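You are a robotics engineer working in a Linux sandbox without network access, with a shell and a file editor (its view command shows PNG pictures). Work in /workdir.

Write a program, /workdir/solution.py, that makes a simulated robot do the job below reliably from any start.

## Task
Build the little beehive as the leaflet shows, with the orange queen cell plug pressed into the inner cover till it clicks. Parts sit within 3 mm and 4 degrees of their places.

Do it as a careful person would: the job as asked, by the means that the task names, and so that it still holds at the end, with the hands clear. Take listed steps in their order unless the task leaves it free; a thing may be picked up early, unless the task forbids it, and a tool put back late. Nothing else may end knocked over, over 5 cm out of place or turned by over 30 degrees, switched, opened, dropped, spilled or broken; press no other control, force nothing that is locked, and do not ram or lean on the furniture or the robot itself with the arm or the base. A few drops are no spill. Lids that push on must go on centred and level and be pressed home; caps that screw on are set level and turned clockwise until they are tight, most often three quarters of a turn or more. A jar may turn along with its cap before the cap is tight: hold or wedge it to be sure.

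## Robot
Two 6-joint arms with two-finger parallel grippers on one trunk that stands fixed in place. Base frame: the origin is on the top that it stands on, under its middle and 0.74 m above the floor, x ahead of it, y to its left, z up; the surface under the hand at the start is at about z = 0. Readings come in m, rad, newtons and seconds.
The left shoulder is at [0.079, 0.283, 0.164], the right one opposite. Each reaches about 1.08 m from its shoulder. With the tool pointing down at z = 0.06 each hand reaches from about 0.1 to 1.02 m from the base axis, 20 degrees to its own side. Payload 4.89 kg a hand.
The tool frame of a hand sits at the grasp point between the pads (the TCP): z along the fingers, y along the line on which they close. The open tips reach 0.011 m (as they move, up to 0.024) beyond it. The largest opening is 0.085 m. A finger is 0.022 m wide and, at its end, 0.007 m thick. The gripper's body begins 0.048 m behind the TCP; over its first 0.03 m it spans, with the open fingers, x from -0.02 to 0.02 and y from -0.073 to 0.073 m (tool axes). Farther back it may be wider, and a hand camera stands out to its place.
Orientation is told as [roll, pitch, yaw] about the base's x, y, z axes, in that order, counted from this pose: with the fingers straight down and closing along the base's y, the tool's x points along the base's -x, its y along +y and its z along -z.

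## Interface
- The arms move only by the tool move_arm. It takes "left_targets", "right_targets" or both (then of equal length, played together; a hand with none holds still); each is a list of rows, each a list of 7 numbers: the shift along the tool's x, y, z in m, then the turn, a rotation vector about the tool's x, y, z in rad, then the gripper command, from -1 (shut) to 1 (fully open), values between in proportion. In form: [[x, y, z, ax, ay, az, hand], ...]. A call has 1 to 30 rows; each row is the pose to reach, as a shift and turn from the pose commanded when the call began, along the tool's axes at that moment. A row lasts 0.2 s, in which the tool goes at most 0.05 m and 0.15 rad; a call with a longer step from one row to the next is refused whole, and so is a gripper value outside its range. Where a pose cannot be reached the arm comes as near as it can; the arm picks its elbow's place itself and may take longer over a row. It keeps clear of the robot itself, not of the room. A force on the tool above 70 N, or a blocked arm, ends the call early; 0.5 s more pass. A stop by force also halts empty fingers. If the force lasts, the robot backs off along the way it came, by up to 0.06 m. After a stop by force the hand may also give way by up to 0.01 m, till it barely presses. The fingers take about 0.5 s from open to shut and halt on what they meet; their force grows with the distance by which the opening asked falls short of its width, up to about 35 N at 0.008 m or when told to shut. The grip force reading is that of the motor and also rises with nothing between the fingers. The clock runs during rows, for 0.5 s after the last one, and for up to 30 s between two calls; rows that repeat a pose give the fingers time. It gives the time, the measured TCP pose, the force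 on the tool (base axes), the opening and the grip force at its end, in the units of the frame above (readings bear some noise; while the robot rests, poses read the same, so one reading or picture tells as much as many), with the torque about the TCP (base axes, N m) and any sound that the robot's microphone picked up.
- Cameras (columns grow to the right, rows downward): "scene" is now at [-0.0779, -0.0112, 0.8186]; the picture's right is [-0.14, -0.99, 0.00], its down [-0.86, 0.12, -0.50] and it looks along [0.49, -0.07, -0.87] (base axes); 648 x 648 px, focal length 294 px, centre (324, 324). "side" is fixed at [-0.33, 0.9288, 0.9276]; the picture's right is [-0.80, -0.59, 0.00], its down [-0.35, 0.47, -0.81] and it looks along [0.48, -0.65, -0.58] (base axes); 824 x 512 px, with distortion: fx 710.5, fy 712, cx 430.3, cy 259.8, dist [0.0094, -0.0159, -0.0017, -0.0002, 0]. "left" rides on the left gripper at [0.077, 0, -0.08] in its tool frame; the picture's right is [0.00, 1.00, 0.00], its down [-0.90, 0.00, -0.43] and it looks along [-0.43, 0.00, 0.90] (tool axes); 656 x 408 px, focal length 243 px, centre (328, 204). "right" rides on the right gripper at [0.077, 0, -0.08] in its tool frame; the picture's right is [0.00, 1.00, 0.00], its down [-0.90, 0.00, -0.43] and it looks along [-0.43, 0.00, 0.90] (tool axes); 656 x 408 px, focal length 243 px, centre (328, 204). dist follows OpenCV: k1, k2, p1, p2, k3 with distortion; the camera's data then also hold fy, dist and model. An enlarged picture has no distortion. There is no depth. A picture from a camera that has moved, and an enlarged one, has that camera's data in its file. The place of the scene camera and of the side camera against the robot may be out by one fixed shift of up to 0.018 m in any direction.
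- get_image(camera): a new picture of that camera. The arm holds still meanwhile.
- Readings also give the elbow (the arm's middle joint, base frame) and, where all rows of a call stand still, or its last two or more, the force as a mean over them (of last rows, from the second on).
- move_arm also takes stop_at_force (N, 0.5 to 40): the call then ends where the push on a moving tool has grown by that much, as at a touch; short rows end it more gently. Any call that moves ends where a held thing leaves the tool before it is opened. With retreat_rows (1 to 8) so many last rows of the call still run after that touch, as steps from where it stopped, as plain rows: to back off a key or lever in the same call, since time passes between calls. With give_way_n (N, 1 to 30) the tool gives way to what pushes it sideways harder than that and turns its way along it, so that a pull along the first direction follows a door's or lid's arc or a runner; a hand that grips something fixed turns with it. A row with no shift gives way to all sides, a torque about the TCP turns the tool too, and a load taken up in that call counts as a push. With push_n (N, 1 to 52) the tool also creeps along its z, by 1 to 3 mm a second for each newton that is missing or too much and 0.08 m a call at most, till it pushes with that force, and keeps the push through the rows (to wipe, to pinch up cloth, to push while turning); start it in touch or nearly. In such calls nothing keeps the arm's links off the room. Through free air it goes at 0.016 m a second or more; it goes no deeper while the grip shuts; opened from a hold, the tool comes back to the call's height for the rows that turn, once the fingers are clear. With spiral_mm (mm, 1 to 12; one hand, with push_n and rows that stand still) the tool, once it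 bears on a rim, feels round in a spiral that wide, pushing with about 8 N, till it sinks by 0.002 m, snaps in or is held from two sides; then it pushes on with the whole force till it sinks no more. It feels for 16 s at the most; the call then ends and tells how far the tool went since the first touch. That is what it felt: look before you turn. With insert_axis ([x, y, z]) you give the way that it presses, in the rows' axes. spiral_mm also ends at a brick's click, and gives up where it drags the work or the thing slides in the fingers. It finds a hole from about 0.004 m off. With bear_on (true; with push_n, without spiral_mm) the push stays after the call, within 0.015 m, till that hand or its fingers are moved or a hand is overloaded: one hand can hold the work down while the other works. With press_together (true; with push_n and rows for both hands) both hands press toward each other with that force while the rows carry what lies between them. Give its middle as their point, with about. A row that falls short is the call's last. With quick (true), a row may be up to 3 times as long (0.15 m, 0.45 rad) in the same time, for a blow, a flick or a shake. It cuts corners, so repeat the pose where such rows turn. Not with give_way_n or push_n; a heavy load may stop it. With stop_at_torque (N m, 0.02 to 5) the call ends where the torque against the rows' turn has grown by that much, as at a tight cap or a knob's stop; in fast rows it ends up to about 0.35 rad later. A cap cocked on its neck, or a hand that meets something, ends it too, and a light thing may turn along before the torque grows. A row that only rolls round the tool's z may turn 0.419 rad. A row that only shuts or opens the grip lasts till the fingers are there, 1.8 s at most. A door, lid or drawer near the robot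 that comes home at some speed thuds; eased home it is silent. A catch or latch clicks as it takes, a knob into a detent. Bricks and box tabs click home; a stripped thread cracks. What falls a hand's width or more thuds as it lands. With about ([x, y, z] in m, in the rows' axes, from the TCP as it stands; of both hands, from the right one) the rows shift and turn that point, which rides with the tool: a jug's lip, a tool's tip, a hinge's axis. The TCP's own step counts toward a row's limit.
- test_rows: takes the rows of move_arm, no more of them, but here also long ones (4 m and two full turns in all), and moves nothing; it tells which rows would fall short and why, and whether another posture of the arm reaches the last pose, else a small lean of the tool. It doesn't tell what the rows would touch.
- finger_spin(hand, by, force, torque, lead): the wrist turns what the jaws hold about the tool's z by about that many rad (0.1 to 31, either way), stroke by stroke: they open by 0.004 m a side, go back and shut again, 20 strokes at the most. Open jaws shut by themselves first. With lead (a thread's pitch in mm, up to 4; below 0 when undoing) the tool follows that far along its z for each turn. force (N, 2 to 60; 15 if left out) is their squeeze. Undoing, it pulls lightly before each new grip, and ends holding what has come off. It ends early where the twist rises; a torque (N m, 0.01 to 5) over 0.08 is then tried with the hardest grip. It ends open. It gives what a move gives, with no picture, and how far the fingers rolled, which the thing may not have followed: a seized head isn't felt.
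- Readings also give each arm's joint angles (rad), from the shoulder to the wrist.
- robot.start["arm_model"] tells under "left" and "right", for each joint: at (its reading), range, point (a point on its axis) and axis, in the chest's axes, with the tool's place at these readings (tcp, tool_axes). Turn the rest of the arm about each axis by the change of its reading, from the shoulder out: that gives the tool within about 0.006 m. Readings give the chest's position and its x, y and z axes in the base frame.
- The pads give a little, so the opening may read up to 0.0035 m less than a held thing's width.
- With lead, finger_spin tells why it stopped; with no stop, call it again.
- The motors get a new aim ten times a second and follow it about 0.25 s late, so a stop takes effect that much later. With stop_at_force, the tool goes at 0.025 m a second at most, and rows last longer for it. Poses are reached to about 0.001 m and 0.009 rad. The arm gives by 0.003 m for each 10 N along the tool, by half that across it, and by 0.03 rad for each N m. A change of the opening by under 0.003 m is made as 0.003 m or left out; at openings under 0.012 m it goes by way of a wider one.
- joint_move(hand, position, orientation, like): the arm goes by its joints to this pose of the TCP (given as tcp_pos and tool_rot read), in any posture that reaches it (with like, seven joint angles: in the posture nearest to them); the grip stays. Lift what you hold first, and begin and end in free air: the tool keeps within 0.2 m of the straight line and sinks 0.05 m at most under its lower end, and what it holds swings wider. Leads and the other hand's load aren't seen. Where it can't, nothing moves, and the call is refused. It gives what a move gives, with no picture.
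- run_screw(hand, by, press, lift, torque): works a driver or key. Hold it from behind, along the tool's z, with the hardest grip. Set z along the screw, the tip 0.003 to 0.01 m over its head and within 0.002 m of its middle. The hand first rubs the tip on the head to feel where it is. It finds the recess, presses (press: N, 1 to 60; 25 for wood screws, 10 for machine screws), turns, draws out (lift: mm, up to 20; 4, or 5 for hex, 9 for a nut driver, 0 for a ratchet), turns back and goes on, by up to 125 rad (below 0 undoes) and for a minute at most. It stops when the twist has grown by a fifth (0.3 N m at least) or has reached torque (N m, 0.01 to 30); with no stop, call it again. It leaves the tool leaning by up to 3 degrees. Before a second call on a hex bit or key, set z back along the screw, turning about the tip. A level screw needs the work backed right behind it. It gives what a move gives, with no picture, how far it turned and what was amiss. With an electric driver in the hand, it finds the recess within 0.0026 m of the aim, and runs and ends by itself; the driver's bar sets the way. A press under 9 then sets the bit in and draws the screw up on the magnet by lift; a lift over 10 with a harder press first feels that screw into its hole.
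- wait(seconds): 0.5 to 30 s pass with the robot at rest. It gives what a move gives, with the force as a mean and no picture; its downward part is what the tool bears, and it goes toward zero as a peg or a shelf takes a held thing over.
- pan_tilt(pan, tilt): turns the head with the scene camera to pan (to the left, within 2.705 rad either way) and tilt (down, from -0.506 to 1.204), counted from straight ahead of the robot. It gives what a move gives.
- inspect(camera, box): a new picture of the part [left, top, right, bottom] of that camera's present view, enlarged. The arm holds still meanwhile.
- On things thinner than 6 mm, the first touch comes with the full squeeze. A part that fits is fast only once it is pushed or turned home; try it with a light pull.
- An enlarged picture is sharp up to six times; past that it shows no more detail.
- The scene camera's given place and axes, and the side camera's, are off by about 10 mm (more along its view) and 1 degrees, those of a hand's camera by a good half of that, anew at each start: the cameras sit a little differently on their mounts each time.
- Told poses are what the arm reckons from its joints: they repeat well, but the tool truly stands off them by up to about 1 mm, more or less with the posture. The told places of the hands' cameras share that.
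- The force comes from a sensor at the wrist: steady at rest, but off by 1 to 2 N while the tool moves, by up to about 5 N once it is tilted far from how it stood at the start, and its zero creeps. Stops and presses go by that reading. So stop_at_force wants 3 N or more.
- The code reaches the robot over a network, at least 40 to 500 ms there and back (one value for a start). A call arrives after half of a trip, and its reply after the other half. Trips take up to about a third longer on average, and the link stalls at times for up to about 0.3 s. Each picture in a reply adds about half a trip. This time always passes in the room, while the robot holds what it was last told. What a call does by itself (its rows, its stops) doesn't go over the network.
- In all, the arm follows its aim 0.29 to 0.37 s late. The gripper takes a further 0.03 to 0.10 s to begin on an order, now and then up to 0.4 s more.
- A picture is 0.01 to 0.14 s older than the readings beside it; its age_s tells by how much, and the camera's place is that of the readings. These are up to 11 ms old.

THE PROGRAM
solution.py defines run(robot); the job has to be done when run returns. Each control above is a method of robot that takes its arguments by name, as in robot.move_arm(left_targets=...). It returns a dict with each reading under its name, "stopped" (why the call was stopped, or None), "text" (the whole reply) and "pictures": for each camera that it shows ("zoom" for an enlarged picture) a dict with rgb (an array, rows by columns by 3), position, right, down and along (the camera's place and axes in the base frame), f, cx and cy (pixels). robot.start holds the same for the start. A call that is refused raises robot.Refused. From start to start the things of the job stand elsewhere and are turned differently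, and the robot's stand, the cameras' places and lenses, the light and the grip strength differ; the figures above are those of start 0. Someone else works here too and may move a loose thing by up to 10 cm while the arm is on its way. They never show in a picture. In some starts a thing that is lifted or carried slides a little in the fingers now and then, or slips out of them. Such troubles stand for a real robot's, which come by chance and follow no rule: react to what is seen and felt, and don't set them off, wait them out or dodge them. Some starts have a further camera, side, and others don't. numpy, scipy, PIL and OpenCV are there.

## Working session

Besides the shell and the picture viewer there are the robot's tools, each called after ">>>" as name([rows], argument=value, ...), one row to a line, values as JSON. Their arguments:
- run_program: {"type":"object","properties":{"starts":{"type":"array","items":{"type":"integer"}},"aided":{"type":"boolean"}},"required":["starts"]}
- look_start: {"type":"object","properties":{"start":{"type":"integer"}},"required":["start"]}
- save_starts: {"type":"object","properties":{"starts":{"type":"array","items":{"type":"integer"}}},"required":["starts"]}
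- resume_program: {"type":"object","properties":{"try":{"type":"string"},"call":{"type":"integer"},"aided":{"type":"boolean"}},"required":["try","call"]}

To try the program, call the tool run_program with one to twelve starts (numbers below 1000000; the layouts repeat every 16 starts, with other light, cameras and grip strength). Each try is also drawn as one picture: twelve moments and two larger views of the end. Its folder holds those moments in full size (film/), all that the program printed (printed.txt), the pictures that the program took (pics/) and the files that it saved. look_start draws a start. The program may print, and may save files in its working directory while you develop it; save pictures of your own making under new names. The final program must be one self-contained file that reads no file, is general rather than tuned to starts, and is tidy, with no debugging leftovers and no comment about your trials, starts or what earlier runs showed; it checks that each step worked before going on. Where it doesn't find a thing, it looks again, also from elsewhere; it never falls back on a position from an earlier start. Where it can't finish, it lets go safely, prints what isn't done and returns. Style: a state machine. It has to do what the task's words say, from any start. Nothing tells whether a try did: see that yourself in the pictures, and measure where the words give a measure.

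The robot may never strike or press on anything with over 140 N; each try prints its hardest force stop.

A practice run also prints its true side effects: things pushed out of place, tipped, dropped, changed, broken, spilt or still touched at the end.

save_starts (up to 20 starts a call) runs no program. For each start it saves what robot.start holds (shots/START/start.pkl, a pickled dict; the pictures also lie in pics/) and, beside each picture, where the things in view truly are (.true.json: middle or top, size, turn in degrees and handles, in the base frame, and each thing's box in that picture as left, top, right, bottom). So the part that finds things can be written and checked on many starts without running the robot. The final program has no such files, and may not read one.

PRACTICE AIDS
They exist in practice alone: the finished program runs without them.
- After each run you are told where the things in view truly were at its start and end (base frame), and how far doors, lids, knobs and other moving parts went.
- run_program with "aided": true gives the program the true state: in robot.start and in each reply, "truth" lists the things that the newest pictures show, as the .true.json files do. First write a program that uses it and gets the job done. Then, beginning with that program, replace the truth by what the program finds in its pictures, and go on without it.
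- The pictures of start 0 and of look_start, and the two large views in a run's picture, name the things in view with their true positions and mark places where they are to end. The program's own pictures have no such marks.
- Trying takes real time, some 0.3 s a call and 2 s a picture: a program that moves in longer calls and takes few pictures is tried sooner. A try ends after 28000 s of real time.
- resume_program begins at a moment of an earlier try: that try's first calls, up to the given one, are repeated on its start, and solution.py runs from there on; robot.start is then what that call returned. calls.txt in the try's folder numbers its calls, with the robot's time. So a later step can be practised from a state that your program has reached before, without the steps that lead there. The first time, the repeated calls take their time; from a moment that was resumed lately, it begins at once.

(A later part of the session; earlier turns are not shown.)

```bash
cd /workdir; cat src/30_body* src/40_views* src/45_search*
```

```text
# ---------------------------------------------------------------- the robot's body
# Joint vectors leave out the arm's dummy third joint. Functions take whole batches of them.

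SIDES = {'left': 1, 'right': -1}
OTHER = {'left': 'right', 'right': 'left'}
BASE_X, BASE_Y, SHOULDER_Z = 0.06, 0.42, 0.164
UPPER_ARM, FOREARM, WRIST_ASIDE, WRIST_AHEAD, TOOL_LENGTH = 0.425, 0.392, 0.134, 0.1, 0.242
JOINT_LOW = np.array([-2.2, -1.55, 0.3, -1.05, 0.35, -2.93])
JOINT_HIGH = np.array([1.5, 1.85, 2.78, 4.65, 2.79, 2.93])
JOINT_LEVER = np.array([0.6, 0.6, 0.45, 0.3, 0.3, 0.12])
WIDEST, PAD_LENGTH = 0.085, 0.0375
FINGERS_DOWN = pose(rotation=np.diag([-1.0, 1.0, -1.0]))
CAMERA = pose((0.077, 0, -0.08), np.array([[0, -0.9026, -0.4304], [1, 0, 0], [0, -0.4304, 0.9026]]))


def links(hand, joints):
    """The poses of an arm's six links; the last is the tool's."""
    side, q = SIDES[hand], np.atleast_2d(joints).T
    shoulder = shift(BASE_X, side * BASE_Y, SHOULDER_Z) @ turns(2, -side * q[0])
    upper = shoulder @ turns(1, q[1])
    fore = upper @ shift(z=UPPER_ARM) @ turns(1, q[2])
    wrist = fore @ shift(z=FOREARM) @ turns(1, -q[3])
    flange = wrist @ shift(WRIST_AHEAD, -side * WRIST_ASIDE) @ turns(0, side * (q[4] - math.pi / 2))
    return shoulder, upper, fore, wrist, flange, flange @ turns(2, side * q[5]) @ shift(z=-TOOL_LENGTH) @ FINGERS_DOWN


def joints_for(hand, tools):
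    """The elbow-up joints for tool poses; NaN where there are none."""
    side, tools = SIDES[hand], np.reshape(tools, (-1, 4, 4))
    x, y, z = (tools[:, :3, 3] - TOOL_LENGTH * tools[:, :3, 2] - (BASE_X, side * BASE_Y, SHOULDER_Z)).T
    with np.errstate(invalid='ignore'):
        ahead = np.sqrt(x * x + y * y - WRIST_ASIDE ** 2)
        pan = np.arctan2(y, x) + side * np.arctan2(WRIST_ASIDE, ahead)
        rest = turns(2, -pan) @ tools @ FINGERS_DOWN
        pitch = np.arctan2(rest[:, 0, 2], rest[:, 2, 2])
        roll, spin = -np.arcsin(rest[:, 1, 2]), np.arctan2(rest[:, 1, 0], rest[:, 1, 1])
        ahead, z = ahead - WRIST_AHEAD * np.cos(pitch), z + WRIST_AHEAD * np.sin(pitch)
        elbow = np.arccos((ahead ** 2 + z ** 2 - UPPER_ARM ** 2 - FOREARM ** 2) / (2 * UPPER_ARM * FOREARM))
        lift = np.arctan2(ahead, z) - np.arctan2(FOREARM * np.sin(elbow), UPPER_ARM + FOREARM * np.cos(elbow))
        joints = np.c_[-side * pan, lift, elbow, lift + elbow - pitch, math.pi / 2 + side * roll, side * spin]
        joints[~((joints >= JOINT_LOW) & (joints <= JOINT_HIGH)).all(axis=1)] = np.nan
    return joints


def wrist_reach(joints):
    """How far the wrist is ahead of the shoulder's upright axis, near which the arm would swing wildly."""
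    _, lift, elbow, wrist = joints.T[:4]
    return UPPER_ARM * np.sin(lift) + FOREARM * np.sin(lift + elbow) + WRIST_AHEAD * np.cos(lift + elbow - wrist)


def tip_of(opening):
    """How far the fingertips reach beyond the TCP."""
    return math.sqrt(0.0575 ** 2 - (opening / 2 - 0.0055) ** 2) - 0.033


def rod(start, end, radius, spacing=0.8):
    """Balls (x, y, z, radius) in a row."""
    count = math.ceil(np.linalg.norm(np.subtract(end, start)) / (spacing * radius)) + 1
    return np.c_[np.linspace(start, end, count), np.full(count, radius)]


MAST = np.vstack([rod((0, 0, 0), (0, 0, 0.06), 0.055), rod((-0.08, 0, 0.09), (0.045, 0, 0.09), 0.034),
                  rod((-0.005, 0, 0.11), (-0.165, 0, 0.82), 0.024)])


@functools.cache
def arm_balls(hand):
    """Balls that wrap each link but the tool, in that link's frame."""
    y = -SIDES[hand]
    return (np.vstack([rod((0, 0, -0.13), (0, 0, 0.02), 0.068), rod((0, 0.04 * y, 0), (0, 0.16 * y, 0), 0.064, 0.4)]),
            rod((0, 0.138 * y, 0), (0, 0.138 * y, 0.42), 0.058),
            np.vstack([rod((0, 0.01 * y, 0), (0, 0.15 * y, 0), 0.068), rod((0, 0.007 * y, 0.06), (0, 0.007 * y, 0.36), 0.048)]),
            np.vstack([rod((0, -0.015 * y, 0), (0, 0.1 * y, 0), 0.048), rod((-0.015, 0.134 * y, 0), (0.07, 0.134 * y, 0), 0.048)]),
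            rod((0, 0, 0.02), (0, 0, -0.09), 0.048))


@functools.cache
def hand_balls(opening_mm):
    """Balls that wrap the gripper and its camera, in the tool's frame."""
    half, tip = opening_mm * MM / 2, tip_of(opening_mm * MM)
    knuckle, joint = (0.056 + 0.15 * half, -0.064 - 0.5 * half), (half + 0.0255, tip - 0.051)
    balls = [rod((0, 0, -0.13), (0, 0, -0.1), 0.042), rod((-0.043, 0, -0.112), (-0.043, 0, -0.096), 0.019),
             rod((0.045, 0, -0.114), (0.081, 0, -0.098), 0.02)]
    for y in (-1, 1):
        balls.append(rod((0, y * (half + 0.007), tip - 0.012), (0, y * (half + 0.007), tip - 0.028), 0.0066, 1.3))
        balls.append(rod((-0.007, y * 0.009, -0.059), (0.007, y * 0.009, -0.059), 0.011, 1.5))
        for x in np.linspace(-0.0075, 0.0075, 3):
            balls.append(rod((x, y * (half + 0.0037), tip - 0.0032), (x, y * (half + 0.0037), tip - 0.034), 0.0037, 1.8))
        for x in (-0.007, 0.007):
            balls.append(rod((x, y * (half + 0.009), tip - 0.037), (x, y * joint[0], joint[1]), 0.007, 1.5))
            balls.append(rod((x, y * joint[0], joint[1] - 0.01), (x, y * knuckle[0], knuckle[1]), 0.009, 1.6))
        for x in (-0.012, 0.012):
            balls.append(rod((x, y * (half + 0.0075), tip - 0.046), (x, y * 0.0132, -0.065), 0.008, 1.8))
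    return np.vstack(balls)


def balls_at(frames, balls):
    """Balls carried by a batch of poses, as an array of batch x ball x (x, y, z, radius)."""
    placed = np.empty((len(frames), len(balls), 4))
    placed[..., :3] = balls[:, :3] @ frames[:, :3, :3].transpose(0, 2, 1) + frames[:, None, :3, 3]
    placed[..., 3] = balls[:, 3]
    return placed


def body_balls(hand, joints, opening):
    """One array of balls for each link of an arm."""
    return [balls_at(frames, balls) for frames, balls
            in zip(links(hand, joints), arm_balls(hand) + (hand_balls(round(opening / MM)),))]


def gap_between(first, second, far=0.06):
    """The least gap between two sets of balls, for each member of a batch; wide gaps are told as `far`."""
    def near(balls, others):
        others = others.reshape(-1, 4)
        low, high = (others[:, :3] - others[:, 3:]).min(axis=0, initial=9), (others[:, :3] + others[:, 3:]).max(axis=0, initial=-9)
        beyond = np.maximum(low - balls[..., :3], balls[..., :3] - high).max(axis=-1) - balls[..., 3]
        return balls[..., np.atleast_2d(beyond < far).any(axis=0), :]

    second = near(second, first)
    first = near(first, second)
    squares = ((first[..., :3] ** 2).sum(axis=-1)[..., None] + (second[..., :3] ** 2).sum(axis=-1)[..., None, :]
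               - 2 * first[..., :3] @ np.swapaxes(second[..., :3], -1, -2))
    return (np.sqrt(np.maximum(squares, 0)) - first[..., 3, None] - second[..., None, :, 3]).min(axis=(-1, -2), initial=far)


def meets_balls(eye, rays, reach, balls):
    """Which rays from the eye meet a ball before they have gone so far."""
    offsets = balls[:, :3] - eye
    along = np.float32(rays) @ np.float32(offsets.T)
    grazing = np.sqrt(np.float32(np.maximum(0, (offsets ** 2).sum(axis=1) - balls[:, 3] ** 2)))
    return ((along > grazing) & (along < np.reshape(reach, (-1, 1)))).any(axis=1)


# ---------------------------------------------------------------- pictures, and fitting shapes to their edges

# Colours as measured against the table's: weight, then middle and spread of brightness, warmth and greenness.
SWATCHES = (
    (TABLE, 2.8, (0.06, -0.06, -0.01), (0.21, 0.06, 0.03)),
    (TABLE, 2.2, (-0.09, 0.02, 0.01), (0.24, 0.06, 0.03)),
    (PINE, 0.8, (0.58, -0.15, 0.11), (0.14, 0.06, 0.03)),
    (PINE, 0.9, (0.47, -0.05, 0.12), (0.14, 0.05, 0.03)),
    (PINE, 0.7, (0.28, 0.06, 0.12), (0.14, 0.05, 0.03)),
    (PINE, 0.6, (-0.19, 0.15, 0.13), (0.33, 0.17, 0.06)),
    (WHITE, 0.7, (0.5, -0.36, 0.0), (0.19, 0.05, 0.03)),
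    (WHITE, 0.5, (0.34, -0.48, -0.04), (0.39, 0.06, 0.03)),
    (WHITE, 0.5, (0.03, -0.19, 0.03), (0.34, 0.13, 0.04)),
    (YELLOW, 0.7, (-0.01, 0.44, 0.51), (0.5, 0.17, 0.14)),
    (YELLOW, 0.5, (-0.18, 1.01, 0.95), (0.24, 0.13, 0.11)),
    (YELLOW, 0.8, (-0.2, 0.73, 0.71), (0.31, 0.12, 0.08)),
    (BLUE, 0.5, (-0.12, -1.08, 0.0), (0.33, 0.12, 0.04)),
    (BLUE, 0.5, (-0.44, -0.93, -0.08), (0.37, 0.28, 0.06)),
    (GREEN, 0.5, (0.16, -0.53, 0.67), (0.27, 0.15, 0.24)),
    (GREEN, 0.5, (-0.46, -0.52, 0.98), (0.27, 0.16, 0.12)),
    (RED, 1.0, (-0.1, 0.32, -0.63), (0.29, 0.1, 0.07)),
    (ORANGE, 0.2, (0.14, 0.62, 0.04), (0.18, 0.12, 0.08)),
    (ORANGE, 0.2, (0.05, 0.41, -0.09), (0.38, 0.15, 0.08)),
    (ORANGE, 0.3, (-0.3, 0.89, 0.09), (0.33, 0.14, 0.11)),
    (ORANGE, 0.2, (-0.35, 1.18, 0.28), (0.27, 0.16, 0.13)),
    (OTHER_COLOUR, 1.0, (-0.5, -0.2, 0.0), (1.0, 0.6, 0.5)),
    (OTHER_COLOUR, 0.6, (-0.8, 0.1, -0.1), (0.5, 0.18, 0.1)),
)
COLOUR_AXES = np.array([[1 / 3, 1 / 3, 1 / 3], [1, 0, -1], [-1, 2, -1]], np.float32)


class Camera:
    """What is learnt about a camera during the job: how it sits on its mount, and its colour cast."""

    def __init__(self, name, first_picture):
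        self.name, self.first_picture = name, first_picture
        self.fix = np.eye(4)
        self.doubt = np.repeat((0.012, 0.02) if name == 'scene' else (0.006, 0.01), 3)
        self.table_colour = None


def told_pose(picture):
    return pose(picture['position'], Rotation.from_matrix(np.c_[picture['right'], picture['down'], picture['along']]).as_matrix())


class View:
    """One picture, where it is told to be taken from, and the balls of the robot's body that may be in its way."""

    def __init__(self, camera, picture, told, body):
        self.camera, self.rgb, self.told = camera, picture['rgb'], told
        self.focal, self.centre = picture['f'], np.array([picture['cx'], picture['cy']]) - 0.5
        self.size = np.array(self.rgb.shape[1::-1])
        self.body = body[np.linalg.norm(body[:, :3] - told[:3, 3], axis=1) > body[:, 3] + 0.015]

    def tones(self):
        return cv2.GaussianBlur(np.log(self.rgb.astype(np.float32) + 25), (0, 0), 0.8)

    @property
    def where(self):
        return self.told @ self.camera.fix

    def project(self, points):
        """The pixels of points, and the points in the camera's frame."""
        local = apply(inverse(self.where), points)
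        return local[..., :2] / np.maximum(local[..., 2:], 1e-3) * self.focal + self.centre, local

    def rays(self, pixels):
        local = np.c_[(pixels - self.centre) / self.focal, np.ones(len(pixels))]
        return unit(local @ self.where[:3, :3].T)

    def _shades(self):
        small = cv2.resize(cv2.GaussianBlur(self.rgb, (0, 0), 0.7), None, fx=0.5, fy=0.5, interpolation=cv2.INTER_AREA)
        return np.log(small.astype(np.float32) + 8) @ COLOUR_AXES.T

    def colours(self):
        """At half size: for each colour, how much a pixel speaks for it (up to 1) or against it."""
        shades = self._shades() - self.camera.table_colour
        chances = np.zeros((OTHER_COLOUR + 1,) + shades.shape[:2], np.float32)
        for colour, weight, middle, spread in SWATCHES:
            squares = (((shades - np.float32(middle)) / np.float32(spread)) ** 2).sum(axis=2)
            chances[colour] += np.float32(weight / np.prod(spread)) * (1 + squares / 12) ** -7.5
        chances /= chances.sum(axis=0)
        verdicts = 1.2 * chances - 0.2 - 0.6 * chances[TABLE]
        verdicts[OTHER_COLOUR] = 0
        return verdicts.astype(np.float16)

    def learn_colour_cast(self):
        spots = np.array(list(itertools.product(np.arange(0.05, 0.75, 0.015), np.arange(-0.6, 0.6, 0.015), [0])))
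        pixels = (self.project(spots[self.shows(spots)])[0] / 2).astype(int)
        samples = self._shades()[pixels[:, 1], pixels[:, 0]]
        misses = np.abs((samples - np.median(samples, axis=0)) * (0.2, 1, 2)).sum(axis=1)
        self.camera.table_colour = np.median(samples[misses < np.percentile(misses, 60)], axis=0)

    def clear_of_body(self):
        """At half size: 1 where the robot is not in the picture, else 0."""
        columns, rows = np.meshgrid(*(np.arange(3.5, length, 8) for length in self.size))
        clear = ~meets_balls(self.where[:3, 3], self.rays(np.c_[columns.ravel(), rows.ravel()]), np.inf, self.body)
        return cv2.resize(clear.reshape(rows.shape).astype(np.float32), self.colours.shape[:0:-1])

    def shows(self, points):
        """Which points lie in the picture and not behind the robot."""
        pixels, local = self.project(points)
        seen = (local[:, 2] > 0.02) & ((pixels > 3) & (pixels < self.size - 4)).all(axis=1)
        eye = self.where[:3, 3]
        seen[seen] = ~meets_balls(eye, unit(points[seen] - eye), np.linalg.norm(local[seen], axis=1), self.body)
        return seen

    def in_sight(self, shape, where, points, others):
        """Which of a shape's points lie in the picture with nothing before them."""
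        eye, placed = self.where[:3, 3], apply(where, points)
        seen = self.shows(placed)
        seen[seen] = ~shape.hides(apply(inverse(where), eye), points[seen], -0.1 * MM)
        for other in others:
            back = inverse(other.where)
            seen[seen] = ~other.shape.hides(apply(back, eye), apply(back, placed[seen]), 0.3 * MM)
        return seen


class Edges:
    """The edges of a placed shape that a view should show, and the picture's own edges beside them."""

    def __init__(self, view, shape, where, others, reach, most=600):
        facing = np.einsum('ijk,ik->ij', shape.edge_normals,
                           apply(inverse(where), view.where[:3, 3]) - shape.edge_points) > 0
        chosen = np.flatnonzero(np.where(shape.edge_sharp, facing.any(axis=1), facing[:, 0] != facing[:, 1]))
        share = max(1, len(chosen) / most)
        chosen = chosen[:most][view.in_sight(shape, where, shape.edge_points[chosen[:most]], others)]
        self.view, self.points, self.lengths = view, shape.edge_points[chosen], share * shape.edge_lengths[chosen]
        self.outline = facing[chosen, 0] != facing[chosen, 1]
        self.pixels, local = view.project(apply(where, self.points))
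        ahead = unit(view.project(apply(where, self.points + 1e-4 * shape.edge_tangents[chosen]))[0] - self.pixels)
        self.across = ahead[:, ::-1] * (-1, 1)
        self.pixel_size = (np.median(local[:, 2]) if len(chosen) else 1.0) / view.focal
        self.reach = int(np.clip(reach / self.pixel_size, 3, 60))
        self.offsets, self.strengths = self._peaks(ahead)

    def _peaks(self, ahead):
        steps = np.arange(-self.reach - 2, self.reach + 3)
        profile = np.zeros((len(ahead), len(steps), 3), np.float32)
        for aside in (-2, 0, 2) if len(ahead) else ():
            spots = (self.pixels + aside * ahead)[:, None] + self.across[:, None] * steps[:, None]
            profile += cv2.remap(self.view.tones, spots.astype(np.float32), None, cv2.INTER_LINEAR,
                                 borderMode=cv2.BORDER_REPLICATE) / 3
        slope = np.linalg.norm(profile[:, 2:] - profile[:, :-2], axis=2)
< truncated lines 282-313 >
...     for k, edges in found:
                thing, _, pivot, _ = sightings[k]
                misses, weights, local = edges.pull(thing.where, max(0.8, narrowing * edges.reach))
                slopes = np.c_[edges.across, -np.einsum('ij,ij->i', edges.across, local[:, :2] / local[:, 2:])]
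                slopes *= edges.view.focal / local[:, 2:]
                pushes = slopes @ edges.view.where[:3, :3].T @ (thing.where @ pivot)[:3, :3]
                rows = np.zeros((len(local), count))
                rows[:, 6 * k:6 * k + 6] = np.c_[pushes, np.cross(apply(inverse(pivot), edges.points), pushes)]
                if edges.view.camera in cameras:
                    column = 6 * (len(things) + cameras.index(edges.view.camera))
                    rows[:, column:column + 6] = -np.c_[slopes, np.cross(local, slopes)]
                weights = weights / (1 + (1.5 * MM / edges.pixel_size) ** 2) / max(1, len(local) / 200)
                normal += rows.T @ (rows * weights[:, None])
                right += rows.T @ (weights * misses)
            steps = np.linalg.solve(normal, right).reshape(-1, 6)
            for (thing, _, pivot, _), step in zip(sightings, steps):
                thing.where = thing.where @ pivot @ from_twist(step) @ inverse(pivot)
            for camera, step in zip(cameras, steps[len(things):]):
                camera.fix = camera.fix @ from_twist(step)


# ---------------------------------------------------------------- searching pictures for things

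EDGE_WORTH = 0.01
LEVEL = np.array([1, 1, 1e-3, 1e-3, 1e-3, 1])


class Clues:
    """What a view says about a shape, less what other things account for; scores many poses at once."""

    def __init__(self, view, shape, others):
        self.view, self.shape = view, shape
        self.palette, self.face_layers = np.unique(shape.face_colours, return_inverse=True)
        self.verdicts = view.colours[self.palette].astype(np.float32)
        clear = view.clear_of_body()
        self.free = clear.copy()
        for other in others:
            for piece in other.shape.pieces:
                pixels, local = view.project(apply(other.where, piece.corners))
                if local[:, 2].min() > 0.02:
                    outline = cv2.convexHull(np.int32(pixels / 2 + 0.25))
                    cv2.fillConvexPoly(self.free, outline, 0)
                    for colour, layer in zip(self.palette, self.verdicts):
                        if colour == piece.colour or other.kind == 'leaflet':
                            cv2.fillConvexPoly(layer, outline, -0.1)
        self.verdicts *= clear
        self.maps = None

    def marks(self, colour):
        """The pixels that show a colour, and about how much surface they stand for."""
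        layer = cv2.blur(self.verdicts[list(self.palette).index(colour)], (2, 2))
        rays = self.view.rays(2.0 * np.argwhere(layer > 0.4)[:, ::-1] + 0.5)
        eye = self.view.where[:3, 3]
        spots = eye + rays * (eye[2] - 0.05) / np.maximum(-rays[:, 2:], 1e-3)
        on_table = (np.abs(spots[:, :2] - (0.4, 0)) < (0.44, 0.85)).all(axis=1)
        return rays[on_table], (((spots[on_table] - eye) @ self.view.where[:3, 2] * 2 / self.view.focal) ** 2)

    def coarsen(self, grain, distance):
        """Prepares maps whose pixels cover the grain at that distance, with a border that says nothing."""
        size = np.round(self.view.size * min(0.7, distance / (self.view.focal * grain))).astype(int)
        tones = cv2.resize(self.view.tones, size, interpolation=cv2.INTER_AREA)
        dx, dy = cv2.Sobel(tones, -1, 1, 0, scale=1 / 8), cv2.Sobel(tones, -1, 0, 1, scale=1 / 8)
        straight, slant = (dx * dx - dy * dy).sum(axis=2), 2 * (dx * dy).sum(axis=2)
        free = 0.4 + 0.6 * cv2.resize(self.free, size, interpolation=cv2.INTER_AREA)
        strength = free / (np.hypot(straight, slant) + 0.08 ** 2)
        layers = [cv2.resize(layer, size, interpolation=cv2.INTER_AREA) for layer in self.verdicts]
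        layers += [straight * strength, slant * strength]
        self.maps = np.pad([cv2.GaussianBlur(layer, (0, 0), 0.8) for layer in layers], ((0, 0), (1, 1), (1, 1)))

    def _cells(self, local):
        rows, columns = self.maps.shape[1:]
        scale = (np.array([columns, rows]) - 2) / self.view.size
        nearness = 1 / np.maximum(local[:, 2], 0.01)
        u, v = (np.clip(local[:, k] * nearness * float(self.view.focal * scale[k])
                        + float((self.view.centre[k] + 0.5) * scale[k] + 1), 0, limit - 1).astype(np.int32)
                for k, limit in enumerate((columns, rows)))
        return v * columns + u

    def scores(self, poses, faces=300, edges=200):
        shape, maps = self.shape, self.maps.reshape(len(self.maps), -1)
        local = np.float32(inverse(self.view.where) @ poses)
        axes, origins = local[:, :3, :3], local[:, :3, 3:]
        eyes = -(axes * origins).sum(axis=1)

        def facing(points, normals):
            return eyes @ np.float32(normals.T) - np.float32((points * normals).sum(axis=1))

        points = shape.face_points[:faces]
        verdicts = maps[self.face_layers[:faces], self._cells(axes @ np.float32(points.T) + origins)]
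        total = (np.maximum(facing(points, shape.face_normals[:faces]), 0) * verdicts).mean(axis=1)
        total *= shape.face_area * len(shape.face_points) / np.linalg.norm(eyes - shape.middle, axis=1)

        points, normals = shape.edge_points[:edges], shape.edge_normals[:edges]
        first, second = facing(points, normals[:, 0]) > 0, facing(points, normals[:, 1]) > 0
        shown = (first != second) | (first & shape.edge_sharp[:edges])
        places, tangents = axes @ np.float32(points.T) + origins, axes @ np.float32(shape.edge_tangents[:edges].T)
        x = places[:, 1] * tangents[:, 2] - places[:, 2] * tangents[:, 1]
        y = places[:, 2] * tangents[:, 0] - places[:, 0] * tangents[:, 2]
        cells = self._cells(places)
        match = (maps[-2, cells] * (x * x - y * y) + maps[-1, cells] * 2 * x * y) / (x * x + y * y + 1e-12)
        worth = min(EDGE_WORTH, shape.radius / 6) * len(shape.edge_points) / len(points)
        return total + worth * (shown * match) @ shape.edge_lengths[:edges]


def stances(kind, count, random, fallen):
    """Random poses over the origin in which a thing may stand, or lie if it has fallen."""
    shape = SHAPES[kind]
    yaws = turns(2, random.uniform(0, 2 * math.pi, count))
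    if not fallen and kind != 'plug':
        return shift(z=MARKS[kind][1] * MM) @ yaws
    if kind == 'plug':
        sides = np.array([turn(x=-75 * DEG)] * 3 + [turn(x=math.pi)] * fallen)
    else:
        sides = from_twist(np.c_[np.zeros((24, 3)), Rotation.create_group('O').as_rotvec()])
    leans = random.normal(size=(count, 2)) * random.choice((0.0, 0.15, 0.5), (count, 1)) * fallen
    poses = yaws @ from_twist(np.c_[np.zeros((count, 3)), leans, np.zeros(count)]) @ random.choice(sides, count)
    poses[:, 2, 3] = -(poses[:, 2, :3] @ shape.corners.T).min(axis=1)
    poses[:, 2, 3] += fallen * random.choice((0, 0, 0.01, 0.025, 0.05, 0.14), count)
    return poses


def guesses(kind, clues, count, random, fallen):
    """Poses that put some point of the thing's telling colour on a pixel of that colour."""
    shape, colour = SHAPES[kind], MARKS[kind][0]
    found = []
    for clue in clues:
        rays, areas = clue.marks(colour)
        if len(rays):
            rays, eye = random.choice(rays, count, p=areas / areas.sum()), clue.view.where[:3, 3]
            poses = stances(kind, count, random, fallen)
            points = random.choice(shape.face_points[shape.face_colours == colour], count)
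            points = np.einsum('ijk,ik->ij', poses[:, :3, :3], points) + poses[:, :3, 3]
            poses[:, :3, 3] += eye + rays * (points[:, 2:] - eye[2]) / rays[:, 2:] - points
            found.append(poses)
    return np.concatenate(found) if found else np.zeros((0, 4, 4))


def climb(clues, poses, pivot, spread, random, climbers=40, keep=3):
    """Lets the best of some poses climb to better scores; gives the best few that differ."""
    shape, count = clues[0].shape, 16
    best = None
    for grain, strides in ((1, (1, 0.7, 0.5)), (0.5, (0.4, 0.3, 0.2)), (0.25, (0.15, 0.1, 0.06))):
        for clue in clues:
            places = poses[:, :3, :3] @ shape.middle + poses[:, :3, 3]
            distance = np.median(np.linalg.norm(places - clue.view.where[:3, 3], axis=1))
            clue.coarsen(grain * min(0.005, shape.radius / 8), distance)
        if best is None:
            best = np.concatenate([sum(clue.scores(part, 100, 60) for clue in clues)
                                   for part in np.array_split(poses, 1 + len(poses) // 2000)])
        poses = poses[np.argsort(-best)[:climbers]]
        for stride in strides:
            steps = random.normal(size=(len(poses) * count, 6)) * spread * stride * (random.random((len(poses) * count, 6)) < 0.6)
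            steps[::count] = 0
            tries = np.repeat(poses, count, axis=0) @ pivot @ from_twist(steps) @ inverse(pivot)
            sunk = np.maximum(0, -0.003 - tries[:, 2, 3] - (tries[:, 2, :3] @ shape.corners.T).min(axis=1))
            scores = (sum(clue.scores(tries) for clue in clues) - sunk * shape.radius * len(clues)).reshape(-1, count)
            poses, best = tries.reshape(-1, count, 4, 4)[np.arange(len(poses)), scores.argmax(axis=1)], scores.max(axis=1)
        climbers, count = math.ceil(climbers / 2), count + 8
    chosen = []
    for candidate in poses[np.argsort(-best)]:
        if all(mismatch(shape, candidate, other) > 0.005 for other in chosen):
            chosen.append(candidate)
    return chosen[:keep]


def mismatch(shape, first, second):
    """How far the corners of a shape's bounding box in one pose lie from the nearest ones in another."""
    gaps = apply(first, shape.box.corners)[:, None] - apply(second, shape.box.corners)
    return np.linalg.norm(gaps, axis=2).min(axis=1).max()


class Agreement:
    """How well views bear out a thing's pose: shares of its edges and of its colours, and how much of it they show."""

    def __init__(self, thing, views, others):
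        shape, sums = thing.shape, np.zeros(4)
        for view in views:
            edges = Edges(view, shape, thing.where, others, 0.003)
            matched = edges.pull(thing.where, max(2, 0.002 / edges.pixel_size))[1]
            eye = apply(inverse(thing.where), view.where[:3, 3])
            facing = np.einsum('ij,ij->i', shape.face_normals, unit(eye - shape.face_points))[:2000]
            chosen = np.flatnonzero((facing > 0) & (shape.face_colours[:2000] != OTHER_COLOUR))
            chosen = chosen[view.in_sight(shape, thing.where, shape.face_points[chosen], others)]
            cells = (view.project(apply(thing.where, shape.face_points[chosen]))[0] / 2 + 0.25).astype(int)
            areas = facing[chosen] * shape.face_area * len(shape.face_points) / len(facing)
            lengths = edges.lengths * np.where(edges.outline, 1, 0.5)
            sums += (lengths @ matched, lengths.sum(),
                     areas @ view.colours[shape.face_colours[chosen], cells[:, 1], cells[:, 0]], areas.sum())
        self.edges, self.colours = sums[0] / max(sums[1], 1e-9), sums[2] / max(sums[3], 1e-9)
        self.shown = sums[1] / (5 * shape.radius)
        self.score = sums[2] + 2 * min(EDGE_WORTH, shape.radius / 6) * (sums[0] - 0.3 * sums[1])


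def best_fit(thing, poses, views, others, pivot, spread):
    """Fits a thing to the views' edges from each of some poses; gives the fit that agrees best, and its agreement."""
    fits = [thing.at(where) for where in poses]
    for fit in fits:
        adjust([(fit, views, pivot, spread)], (0.005, 0.003, 0.002), others)
    return max(((fit, Agreement(fit, views, others)) for fit in fits), key=lambda pair: pair[1].score)


def freedom(kind, reach):
    """The pivot and the spreads with which a loose thing may stray by about the reach."""
    shape = SHAPES[kind]
    spread = np.repeat((reach, min(0.5, reach / shape.radius)), 3)
    return shift(*shape.middle), spread * (LEVEL if kind in ALWAYS_LEVEL else (1, 1, 0.6, 0.7, 0.7, 1))


def find(kind, views, others, random, fallen=False):
    """Searches all of the table for a thing of some kind that is not among the others."""
    clues = [Clues(view, SHAPES[kind], others) for view in views]
    clues = sorted(clues, key=lambda clue: -clue.marks(MARKS[kind][0])[1].sum())[:5]
    poses = guesses(kind, clues, (12000 if fallen else 4000) // len(clues), random, fallen)
    if not len(poses):
        return None, None
    pivot, spread = freedom(kind, min(0.02, SHAPES[kind].radius / 4))
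    poses = climb(clues, poses, pivot, spread, random, climbers=100 if fallen else 40)
    if kind in ('frame', 'feeder', 'vent board', 'entrance board'):
        poses.append(poses[0] @ pivot @ turn(x=math.pi) @ inverse(pivot))
    return best_fit(Thing(kind, None), poses, [clue.view for clue in clues], others, pivot, spread)


def refind(thing, views, others, pivot, spread, random):
    """Searches round a thing's last pose, within about twice the spreads."""
    steps = random.normal(size=(1200, 6)) * spread * random.random((1200, 1)) * 1.5
    poses = thing.where @ pivot @ from_twist(steps) @ inverse(pivot)
    poses = climb([Clues(view, thing.shape, others) for view in views], poses, pivot, spread / 2, random, 12, 2)
    return best_fit(thing, [thing.where] + poses, views, others, pivot, spread)


def seen_alone(thing, view, random):
    """The pose that a thing seems to have in one view of a camera that may sit a little askew."""
    along = unit(thing.shape.middle - apply(inverse(thing.where), view.where[:3, 3]))
    pivot = pose(thing.shape.middle, Rotation.align_vectors([along], [UP])[0].as_matrix())
    return refind(thing, [view], [], pivot, np.array([0.012, 0.012, 0.015, 0.02, 0.02, 0.03]), random)


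def calibrate(camera, views, hive, spread, random):
    """Finds how a camera sits on its mount from its views of the hive, which may stray by the spread."""
    sightings = [(view, *seen_alone(hive, view, random)) for view in views]
    sightings = [(view, apply(inverse(view.where) @ seen.where, hive.shape.box.corners))
                 for view, seen, agreement in sightings if agreement.edges > 0.4]

    def misses(unknowns):
        corners = apply(hive.where @ from_twist(unknowns[6:]), hive.shape.box.corners)
        gaps = [apply(view.told @ from_twist(unknowns[:6]), local) - corners for view, local in sightings]
        return np.r_[np.ravel(gaps) / 0.002, unknowns / np.r_[camera.doubt, spread] / 2]

    best = least_squares(misses, np.r_[twist(camera.fix), np.zeros(6)], loss='cauchy', x_scale=0.01).x
    views = [view for (view, _), gaps in zip(sightings, misses(best)[:-12].reshape(-1, 24)) if np.abs(gaps).mean() < 1]
    camera.fix, hive.where = from_twist(best[:6]), hive.where @ from_twist(best[6:])
    adjust([(hive, views, np.eye(4), spread)], (0.003, 0.002, 0.002), cameras=[camera])
    return len(views)
```

```bash
cd /workdir; sed -n 135,185p src/40_views.py; cat src/50_room* src/55_arms* src/60_eyes*
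```

```text
        ahead = unit(view.project(apply(where, self.points + 1e-4 * shape.edge_tangents[chosen]))[0] - self.pixels)
        self.across = ahead[:, ::-1] * (-1, 1)
        self.pixel_size = (np.median(local[:, 2]) if len(chosen) else 1.0) / view.focal
        self.reach = int(np.clip(reach / self.pixel_size, 3, 60))
        self.offsets, self.strengths = self._peaks(ahead)

    def _peaks(self, ahead):
        steps = np.arange(-self.reach - 2, self.reach + 3)
        profile = np.zeros((len(ahead), len(steps), 3), np.float32)
        for aside in (-2, 0, 2) if len(ahead) else ():
            spots = (self.pixels + aside * ahead)[:, None] + self.across[:, None] * steps[:, None]
            profile += cv2.remap(self.view.tones, spots.astype(np.float32), None, cv2.INTER_LINEAR,
                                 borderMode=cv2.BORDER_REPLICATE) / 3
        slope = np.linalg.norm(profile[:, 2:] - profile[:, :-2], axis=2)
        before, here, after = slope[:, :-2], slope[:, 1:-1], slope[:, 2:]
        offsets = steps[2:-2] + 0.5 * (before - after) / np.minimum(before - 2 * here + after, -1e-6)
        return offsets, np.where((here > before) & (here >= after), np.clip((here - 0.03) / 0.12, 0, 1), 0)

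    def pull(self, where, width):
        """For each point: how far its best edge lies (px), how much that counts, and its place for the camera."""
        pixels, local = self.view.project(apply(where, self.points))
        misses = self.offsets - np.einsum('ij,ij->i', pixels - self.pixels, self.across)[:, None]
        weights = self.strengths / (1 + (misses / width) ** 2) ** 2
        best = np.arange(len(pixels)), weights.argmax(axis=1)
        return misses[best], weights[best], local


def adjust(sightings, reaches, others=(), cameras=()):
    """Moves things, and the given cameras, till the things' edges lie on those in the views.

    A sighting is (thing, views, pivot, spread): the thing may stray from its present pose by
    about the six spreads along and about the axes of the pivot, a pose in the thing's frame.
    """
    things = [thing for thing, _, _, _ in sightings]
    priors = [thing.where for thing in things]
    count = 6 * (len(things) + len(cameras))
    stiffness = 1 / np.concatenate([spread for *_, spread in sightings] + [camera.doubt for camera in cameras]) ** 2
    for reach in reaches:
        found = [(k, Edges(view, thing.shape, thing.where, [t for t in (*things, *others) if t is not thing], reach))
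                 for k, (thing, views, _, _) in enumerate(sightings) for view in views]
        for narrowing in (0.7, 0.55, 0.4, 0.3):
            strayed = [twist(inverse(prior @ pivot) @ thing.where @ pivot)
                       for prior, (thing, _, pivot, _) in zip(priors, sightings)]
            strayed = np.concatenate(strayed + [twist(camera.fix) for camera in cameras])
            normal, right = np.diag(stiffness), -stiffness * strayed
            for k, edges in found:
                thing, _, pivot, _ = sightings[k]
                misses, weights, local = edges.pull(thing.where, max(0.8, narrowing * edges.reach))
                slopes = np.c_[edges.across, -np.einsum('ij,ij->i', edges.across, local[:, :2] / local[:, 2:])]
                slopes *= edges.view.focal / local[:, 2:]
                pushes = slopes @ edges.view.where[:3, :3].T @ (thing.where @ pivot)[:3, :3]


# ---------------------------------------------------------------- free space, and routes through it

LINK_PADDING = (0.0, 0.027, 0.014, 0.012, 0.01, 0.0)
BACK_WALL, RAIL_TOP, OVER_ALL_PARTS = 0.82, 0.48, 0.17


def solid_balls(hand, joints, opening):
    """The balls of each link, grown to what the link really pushes aside."""
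    return [balls + (0, 0, 0, padding) for balls, padding in zip(body_balls(hand, joints, opening), LINK_PADDING)]


def whole_arm(hand, joints, opening):
    return np.concatenate(solid_balls(hand, joints, opening), axis=1).reshape(-1, 4)


def surface_balls(shape, where):
    """Balls without a radius that stand for the surface of a shape."""
    corners = np.vstack([piece.corners[::1 + len(piece.corners) // 16] for piece in shape.pieces])
    points = np.vstack([corners, shape.edge_points[:80], shape.face_points[:50]])
    return np.c_[apply(where, points), np.zeros(len(points))]


class Room:
    """The things on the table and the walls round it. While some are not found, all below `level` counts as taken."""

    def __init__(self):
        self.things = []
        self.level = 0.0
        self.side_walls = (-0.5, 0.5)
        self.least_pan = dict.fromkeys(SIDES, JOINT_LOW[0])

    def all_but(self, *left_out):
        return [thing for thing in self.things if thing not in left_out]

    def gaps(self, balls, skip=(), far=0.045):
        """How far each of some balls stays from the things; wide gaps are told as `far`."""
        flat, things = balls.reshape(-1, 4), self.all_but(*skip)
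        gaps = np.full(len(flat), far)
        low = np.flatnonzero(flat[:, 2] - flat[:, 3] < max([thing.corners[:, 2].max() for thing in things], default=0) + far)
        for thing in things:
            near = low[np.linalg.norm(flat[low, :3] - thing.middle, axis=1) - flat[low, 3] < thing.shape.radius + far]
            if len(near):
                gaps[near] = np.minimum(gaps[near], thing.shape.gaps(apply(inverse(thing.where), flat[near, :3]), flat[near, 3], far))
        return gaps.reshape(balls.shape[:-1])

    def _wall_gap(self, balls):
        x, y, z, radius = np.moveaxis(balls, -1, 0)
        sideways = np.minimum(y - self.side_walls[0], self.side_walls[1] - y) + np.interp(x, (0.1, 0.3), (0.08, 0))
        return (np.minimum(BACK_WALL - x, np.maximum(sideways, np.minimum(z - RAIL_TOP, 0.65 - x))) - radius).min(axis=-1)

    def slack(self, hand, joints, opening, load=None, skip=(), other=None):
        """The room to spare for a batch of joints, in four columns.

        They tell it for the upper arm, for the rest of the arm, for the hand and its load (balls in the
        tool's frame) among the things, and toward the balls of the other arm.
        """
        joints = np.atleast_2d(joints)
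        base, upper, fore, wrist, flange, gripper = solid_balls(hand, joints, opening)
        carried = np.zeros((len(joints), 0, 4)) if load is None else balls_at(links(hand, joints)[-1], load)
        moving = np.concatenate([upper, fore, wrist, flange, gripper, carried], axis=1)
        if other is None:
            other = rod(*[(BASE_X, -SIDES[hand] * BASE_Y, z) for z in (0, SHOULDER_Z)], 0.09)
        elbow, palm = upper.shape[1], moving.shape[1] - gripper.shape[1] - carried.shape[1]
        gaps = self.gaps(moving, skip)
        gaps[:, elbow:] = np.minimum(gaps, moving[..., 2] - moving[..., 3] - self.level)[:, elbow:]
        padded = np.concatenate([gripper, carried + (0, 0, 0, 0.015)], axis=1)
        rest = [gaps[:, elbow:palm].min(axis=1) - 0.008, self._wall_gap(moving[:, elbow:]), wrist_reach(joints) - 0.06,
                gap_between(np.concatenate([flange, padded], axis=1), np.concatenate([base, upper], axis=1)) - 0.002,
                gap_between(padded[:, padded[0, :, 3] != 0.042], fore) - 0.004, gap_between(moving, MAST) - 0.008]
        return np.c_[np.minimum(gaps[:, :elbow].min(axis=1) - 0.002, 0.1 * (joints[:, 0] - self.least_pan[hand])),
                     np.min(rest, axis=0), gaps[:, palm:].min(axis=1), gap_between(moving, other)]

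    def route(self, hand, start, goal, opening, margin, random, load=None, skip=(), other=None):
        """Joint vectors that lead to the goal, over the tops of the parts if possible; None if none is found."""
        def spare(joints):
            return self.slack(hand, joints, opening, load, skip, other) - (0, margin - 0.01, margin, min(margin, 0.02))

        ends = np.array([start, goal])
        at_ends = spare(ends)
        if at_ends[1, 3] < min(0.002 - min(margin, 0.02), at_ends[0, 3]):
            return None
        lacking = np.maximum(0, (0.001, 0.001, 0.004, 0.002) - at_ends)

        def free(joints):
            travel = np.abs(joints[:, None] - ends) @ JOINT_LEVER
            allowed = np.maximum(0, lacking - travel[..., None] * (0, 0.02, 0.1, 0.1)).max(axis=1)
            return (spare(joints) + allowed >= 0).all(axis=1)

        def passable(first, second):
            count = 2 + int(np.abs(second - first) @ JOINT_LEVER / 0.02)
            way = np.linspace(first, second, count + 1)[1:-1]
            return all(free(way[k::3]).all() for k in range(min(3, len(way))))

        tools = links(hand, ends)[-1]
        front = np.vstack([hand_balls(round(opening / MM))] + ([] if load is None else [load]))
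        rises = np.maximum(0, OVER_ALL_PARTS - (balls_at(tools, front) @ (0, 0, 1, -1)).min(axis=1))
        raised = joints_for(hand, [shift(z=rise + extra) @ tool for extra in (0, 0.06, 0.15) for tool, rise in zip(tools, rises)])
        nodes = np.vstack([ends, raised[np.isfinite(raised).all(axis=1)]])
        closed = set()
        for count, scatter in ((0, 0), (60, 0.3), (120, 0.7), (200, 0.5)):
            blends = random.random((count, 1))
            extra = start + blends * (goal - start) + random.normal(size=(count, 6)) * scatter * (1, 1, 1, 1, 0.6, 1)
            extra = np.clip(extra, JOINT_LOW + 0.1, JOINT_HIGH - 0.1)
            nodes = np.vstack([nodes, extra[free(extra)]]) if count else nodes
            costs = np.linalg.norm((nodes[:, None] - nodes) * JOINT_LEVER, axis=2) + 0.05
            places = links(hand, nodes)[-1][:, :3, 3]
            for end, rise in enumerate(rises):
                sideways = np.linalg.norm(places[:, :2] - places[end, :2], axis=1)
                costs[end] = costs[:, end] = costs[end] + min(rise / 0.03, 1) * np.minimum(10 * sideways, 0.6)
            verdicts = dict.fromkeys(closed, False)
            for _ in range(70):
                for first, second in closed:
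                    costs[first, second] = costs[second, first] = np.inf
                before = dijkstra(costs, indices=1, return_predecessors=True)[1]
                if before[0] < 0:
                    break
                path = [0]
                while path[-1] != 1:
                    path.append(before[path[-1]])
                for leg in itertools.pairwise(path):
                    if leg not in verdicts:
                        verdicts[leg] = passable(*nodes[list(leg)])
                    if not verdicts[leg]:
                        closed.add(leg)
                        break
                else:
                    return nodes[path[1:]]
        return None

    def unhidden(self, eye, points):
        """Which points no thing hides from the eye."""
        seen = np.ones(len(points), bool)
        for thing in self.things:
            back = inverse(thing.where)
            seen &= ~thing.shape.hides(apply(back, eye), apply(back, points), -1.5 * MM)
        return seen


# ---------------------------------------------------------------- moving an arm

STRIDE, TOUCH = 0.042, 6
REST = np.array([0.1, -0.4, 1.6, 1.2, math.pi / 2, 0])
SPARE_POSTURES = np.array([(pan, lift, elbow, lift + elbow - pitch, math.pi / 2, 0) for pan in (0.1, 0.5, -0.4, -0.9, -1.4)
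                           for lift, elbow, pitch in ((-0.4, 1.6, 0), (-0.45, 1.3, -0.9))])


class Setback(Exception):
    """A step has not gone as planned."""


class Arm:
    """An arm with its camera. `load` is the thing in its fingers and `hold` that thing's pose in the tool's frame."""

    def __init__(self, robot, hand, readings, room, random):
        self.robot, self.hand, self.readings, self.room, self.random = robot, hand, readings, room, random
        self.camera = Camera(hand, robot.start['pictures'][hand])
        self.opening = WIDEST
        self.other = self.load = self.hold = self.grip = None

    @property
    def tool(self):
        rotation = Rotation.from_euler('xyz', self.readings[self.hand + '_tool_rot']).as_matrix()
        return pose(self.readings[self.hand + '_tcp_pos'], rotation) @ FINGERS_DOWN

    @property
    def joints(self):
        return np.delete(self.readings[self.hand + '_joint angles'], 2)

    @property
    def width(self):
        return float(np.clip(self.readings[self.hand + '_width'], 0, WIDEST))

    @property
    def balls(self):
        return whole_arm(self.hand, self.joints, self.width)

    @property
    def heard_click(self):
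        return any(word in (self.readings.get('heard') or '') for word in ('snap', 'click'))

    @property
    def load_balls(self):
        return surface_balls(self.load.shape, self.hold) if self.load else None

    def take_readings(self, reply):
        """Notes a reply, and where the things in both hands now are."""
        self.readings.update({'heard': None, **reply})
        for arm in (self, self.other):
            if arm.load and arm.width < min(0.002, arm.grip.width / 3):
                lost, arm.load = arm.load, None
                if arm.other.load is not lost:
                    self.room.things.remove(lost)
                raise Setback(f'the {lost.kind} has slipped out of the {arm.hand} hand')
            if arm.load:
                arm.load.where = arm.tool @ arm.hold

    def settle(self):
        self.take_readings(self.robot.wait(seconds=0.5))

    def _send(self, rows, **guard):
        rows = [[*map(float, row), self.opening / (WIDEST / 2) - 1] for row in rows]
        reply = self.robot.move_arm(**{self.hand + '_targets': rows}, **guard)
        self.take_readings(reply)
        if reply['stopped'] and 'as much as was asked' not in reply['stopped']:
            self.settle()
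            raise Setback(reply['stopped'])
        return bool(reply['stopped'])

    def follow(self, tools, **guard):
        """Leads the tool through poses that lie close together; tells whether a touch has ended the move."""
        tools = list(tools)
        while tools:
            tools[:1] = between(self.tool, tools[0], STRIDE)
            back = inverse(self.tool)
            rows = [twist(back @ tool) for tool in tools[:30]]
            rows = list(itertools.takewhile(lambda row: np.linalg.norm(row[3:]) < 1.5, rows))
            if self._send(rows, **guard):
                return True
            distance, angle = apart(self.tool, tools[len(rows) - 1])
            if distance > 0.02 or angle > 0.08:
                raise Setback(f'the {self.hand} hand did not get where it was sent')
            del tools[:len(rows)]
        return False

    def line(self, goal, stride=STRIDE, **guard):
        return self.follow(between(self.tool, goal, stride), **guard)

    def set_opening(self, opening):
        self.opening = opening
        self._send(np.zeros((2, 6)))

    def travel(self, goal, opening=None):
        """Goes to a joint vector by a free route; tells whether there is one."""
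        opening = self.opening if opening is None else opening
        for margin in (0.03 if self.load else 0.02, 0.01):
            route = self.room.route(self.hand, self.joints, goal, max(self.width, opening), margin, self.random,
                                    self.load_balls, [self.load], self.other.balls)
            if route is not None:
                break
        else:
            return False
        tools = []
        for start, end in itertools.pairwise([self.joints, *route]):
            way = links(self.hand, np.linspace(start, end, 41))[-1]
            most = np.max([apart(first, second) for first, second in itertools.pairwise(way)], axis=0)
            count = max(1, math.ceil(40 * max(most / (STRIDE, 0.13))))
            tools += list(links(self.hand, np.linspace(start, end, count + 1)[[*range(1, count + 1), count]])[-1])
        self.opening = opening
        self.follow(tools)
        return True

    def rest(self):
        """Folds the arm up, out of the scene camera's way."""
        return any(self.travel(REST + (pan, 0, 0, 0, 0, 0), None if self.load else WIDEST) for pan in (0, 0.15, 0.3))

    def refuges(self, balls):
        """The spare postures that keep this arm clear of some balls."""
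        postures = np.concatenate(solid_balls(self.hand, SPARE_POSTURES, WIDEST), axis=1)
        postures = SPARE_POSTURES[gap_between(postures, balls) > 0.026]
        return (joints for joints in postures if (self.room.slack(self.hand, joints, WIDEST)[0, :3] > (0, 0.015, 0.035)).all())

    def make_way(self, goal):
        """Goes to the refuge that lies farthest from the other arm's straight way to a joint vector."""
        way = [whole_arm(self.other.hand, joints, WIDEST) for joints in np.linspace(self.other.joints, goal, 6)]
        refuges = sorted(self.refuges(way[-1]), key=lambda joints: -sum(
            gap_between(whole_arm(self.hand, joints, WIDEST)[None], balls, 0.15)[0] for balls in way))
        return any(self.travel(joints, WIDEST) for joints in refuges[:2])


def rest_both(arms):
    """Folds both arms up; one that is hemmed in by the other waits for it."""
    waiting = [arm for arm in arms.values() if not arm.rest()]
    return all([arm.rest() for arm in waiting])


def cheapest(options, surcharge, patience=40):
    """Of (cost, ...) tuples, the one that is cheapest with its surcharge, which is only worked out where it may matter."""
    best, misses = (math.inf,), 0
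    for cost, *rest in sorted(options, key=lambda option: option[0]):
        if cost >= best[0] or misses > patience * max(1, best[0] - cost):
            break
        cost += surcharge(*rest)
        best, misses = ((cost, *rest), 0) if cost < best[0] else (best, misses + 1)
    return best if len(best) > 1 else None


# ---------------------------------------------------------------- taking pictures from good places


def samples(*things):
    """Points spread over the surfaces of things."""
    return np.vstack([apply(thing.where, thing.shape.face_points[:60]) for thing in things])


class Eyes:
    """The three cameras."""

    def __init__(self, robot, arms, room, random):
        self.robot, self.arms, self.room, self.random = robot, arms, room, random
        self.scene = Camera('scene', robot.start['pictures']['scene'])
        self.cameras = [self.scene] + [arm.camera for arm in arms.values()]
        for camera in self.cameras:
            self.view(camera).learn_colour_cast()

    def view(self, camera, picture=None):
        """A picture as taken just now; without one, just what the camera would have in its field."""
        told = told_pose(camera.first_picture) if camera is self.scene else self.arms[camera.name].tool @ CAMERA
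        body = [balls[0] for arm in self.arms.values() for balls in body_balls(arm.hand, arm.joints, arm.width)]
        return View(camera, picture or camera.first_picture, told, np.vstack(body + [MAST]))

    def take(self, camera, points=None, margin=0.02):
        """A new picture, enlarged as far as it still shows the points with a margin round them."""
        field = self.view(camera)
        if points is not None:
            pixels, local = field.project(points)
            border = margin * field.focal / np.maximum(local[:, 2:], 0.02)
            low, high = np.clip([(pixels - border).min(axis=0), (pixels + border).max(axis=0)], 0, field.size)
            half = max(1 / 6, *((high - low) / field.size)) * field.size / 2
            if half[0] < 0.42 * field.size[0]:
                middle = np.clip((low + high) / 2, half, field.size - half)
                box = [int(round(value)) for value in (*(middle - half), *(middle + half))]
                return self.view(camera, self.robot.inspect(camera=camera.name, box=box)['pictures']['zoom'])
        return self.view(camera, self.robot.get_image(camera=camera.name)['pictures'][camera.name])

    def views_of(self, points, margin=0.02):
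        """New pictures from each camera that has a fair share of the points in sight."""
        self.arms['left'].settle()
        fields = [self.view(camera) for camera in self.cameras]
        return [self.take(field.camera, points, margin) for field in fields
                if (field.shows(points) & self.room.unhidden(field.where[:3, 3], points)).mean() > 0.06]

    def _vantages(self, target, distances, count=2500):
        """Random poses of a hand whose camera has the target a little above the middle of its picture."""
        bearing, roll = self.random.uniform(-math.pi, math.pi, (2, count))
        steepness = self.random.uniform(8 * DEG, 65 * DEG, count)
        cameras = shift(*target) @ turns(2, bearing) @ turns(0, math.pi - steepness) @ turns(2, roll)
        cameras[:, :3, 3] -= cameras[:, :3, 2] * self.random.uniform(*distances, (count, 1))
        return cameras @ turn(x=-9 * DEG) @ inverse(CAMERA)

    def go_and_see(self, arm, points, dislike, distances=(0.27, 0.36), clear_of=None, in_the_way=None):
        """Takes a hand to where its camera sees the points well; tells whether it found a place.

        `dislike` gives a cost for a batch of camera poses. The arm keeps away from the balls `clear_of`
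        and looks past the balls `in_the_way`; both are the other arm as it stands if left out.
        """
        present = arm.other.balls
        clear_of = present if clear_of is None else np.vstack([clear_of, present])
        in_the_way = present if in_the_way is None else in_the_way
        joints = joints_for(arm.hand, self._vantages((points.min(axis=0) + points.max(axis=0)) / 2, distances))
        joints = np.vstack([arm.joints, SPARE_POSTURES, joints[((joints > JOINT_LOW + 0.1) & (joints < JOINT_HIGH - 0.1)).all(axis=1)]])
        tools = links(arm.hand, joints)[-1]
        crowded = gap_between(balls_at(tools, rod((0, 0, -0.01), (0, 0, -0.25), 0.04, 2)), clear_of[clear_of[:, 3] > 0.015]) < 0.04
        costs = (dislike(tools @ CAMERA) + 0.4 * np.linalg.norm((joints - arm.joints) * JOINT_LEVER, axis=1)
                 + 0.3 * np.linalg.norm((joints - REST) * JOINT_LEVER, axis=1) + 0.25 * (np.arange(len(joints)) > 0))
        fingers = hand_balls(round(WIDEST / MM))

        @functools.cache
        def surcharge(k):
            spare = self.room.slack(arm.hand, joints[k], WIDEST, other=clear_of)[0]
            if (spare < (0, 0.015, 0.035, 0.021)).any():
                return math.inf
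            body = np.vstack([balls_at(tools[k:k + 1], fingers)[0], in_the_way])
            field = View(arm.camera, arm.camera.first_picture, tools[k] @ CAMERA, body)
            seen = field.shows(points) & self.room.unhidden(field.where[:3, 3], points)
            too_far = max(0.0, np.linalg.norm(points.mean(axis=0) - field.where[:3, 3]) - distances[1])
            return 3 * max(0.0, 1 - seen.mean() / 0.45) + 4 * too_far + np.interp(spare[3], (0.02, 0.04), (3, 0))

        options = {k: (cost, k) for k, cost in enumerate(costs) if not crowded[k]}
        for _ in range(4):
            choice = cheapest(options.values(), surcharge, 15)
            if choice is None:
                break
            if choice[1] == 0 and arm.opening == WIDEST or arm.travel(joints[choice[1]], WIDEST):
                return True
            del options[choice[1]]
        return False


def likeness(earlier):
    """A dislike for camera poses that are close to those of some earlier views."""
    def dislike(cameras):
        gaps = [np.linalg.norm(cameras[:, :3, 3] - view.told[:3, 3], axis=1) / 0.2
                + 0.4 * np.linalg.norm(cameras[:, :3, 0] - view.told[:3, 0], axis=1) for view in earlier]
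        return 2 * np.maximum(0, 1.6 - np.min(gaps + [np.full(len(cameras), 1.6)], axis=0))
    return dislike


def askance(target, axis):
    """A dislike for camera poses that do not see the target along an axis, from either side."""
    return lambda cameras: 2 * (1 - np.abs(unit(cameras[:, :3, 3] - target) @ axis))
```

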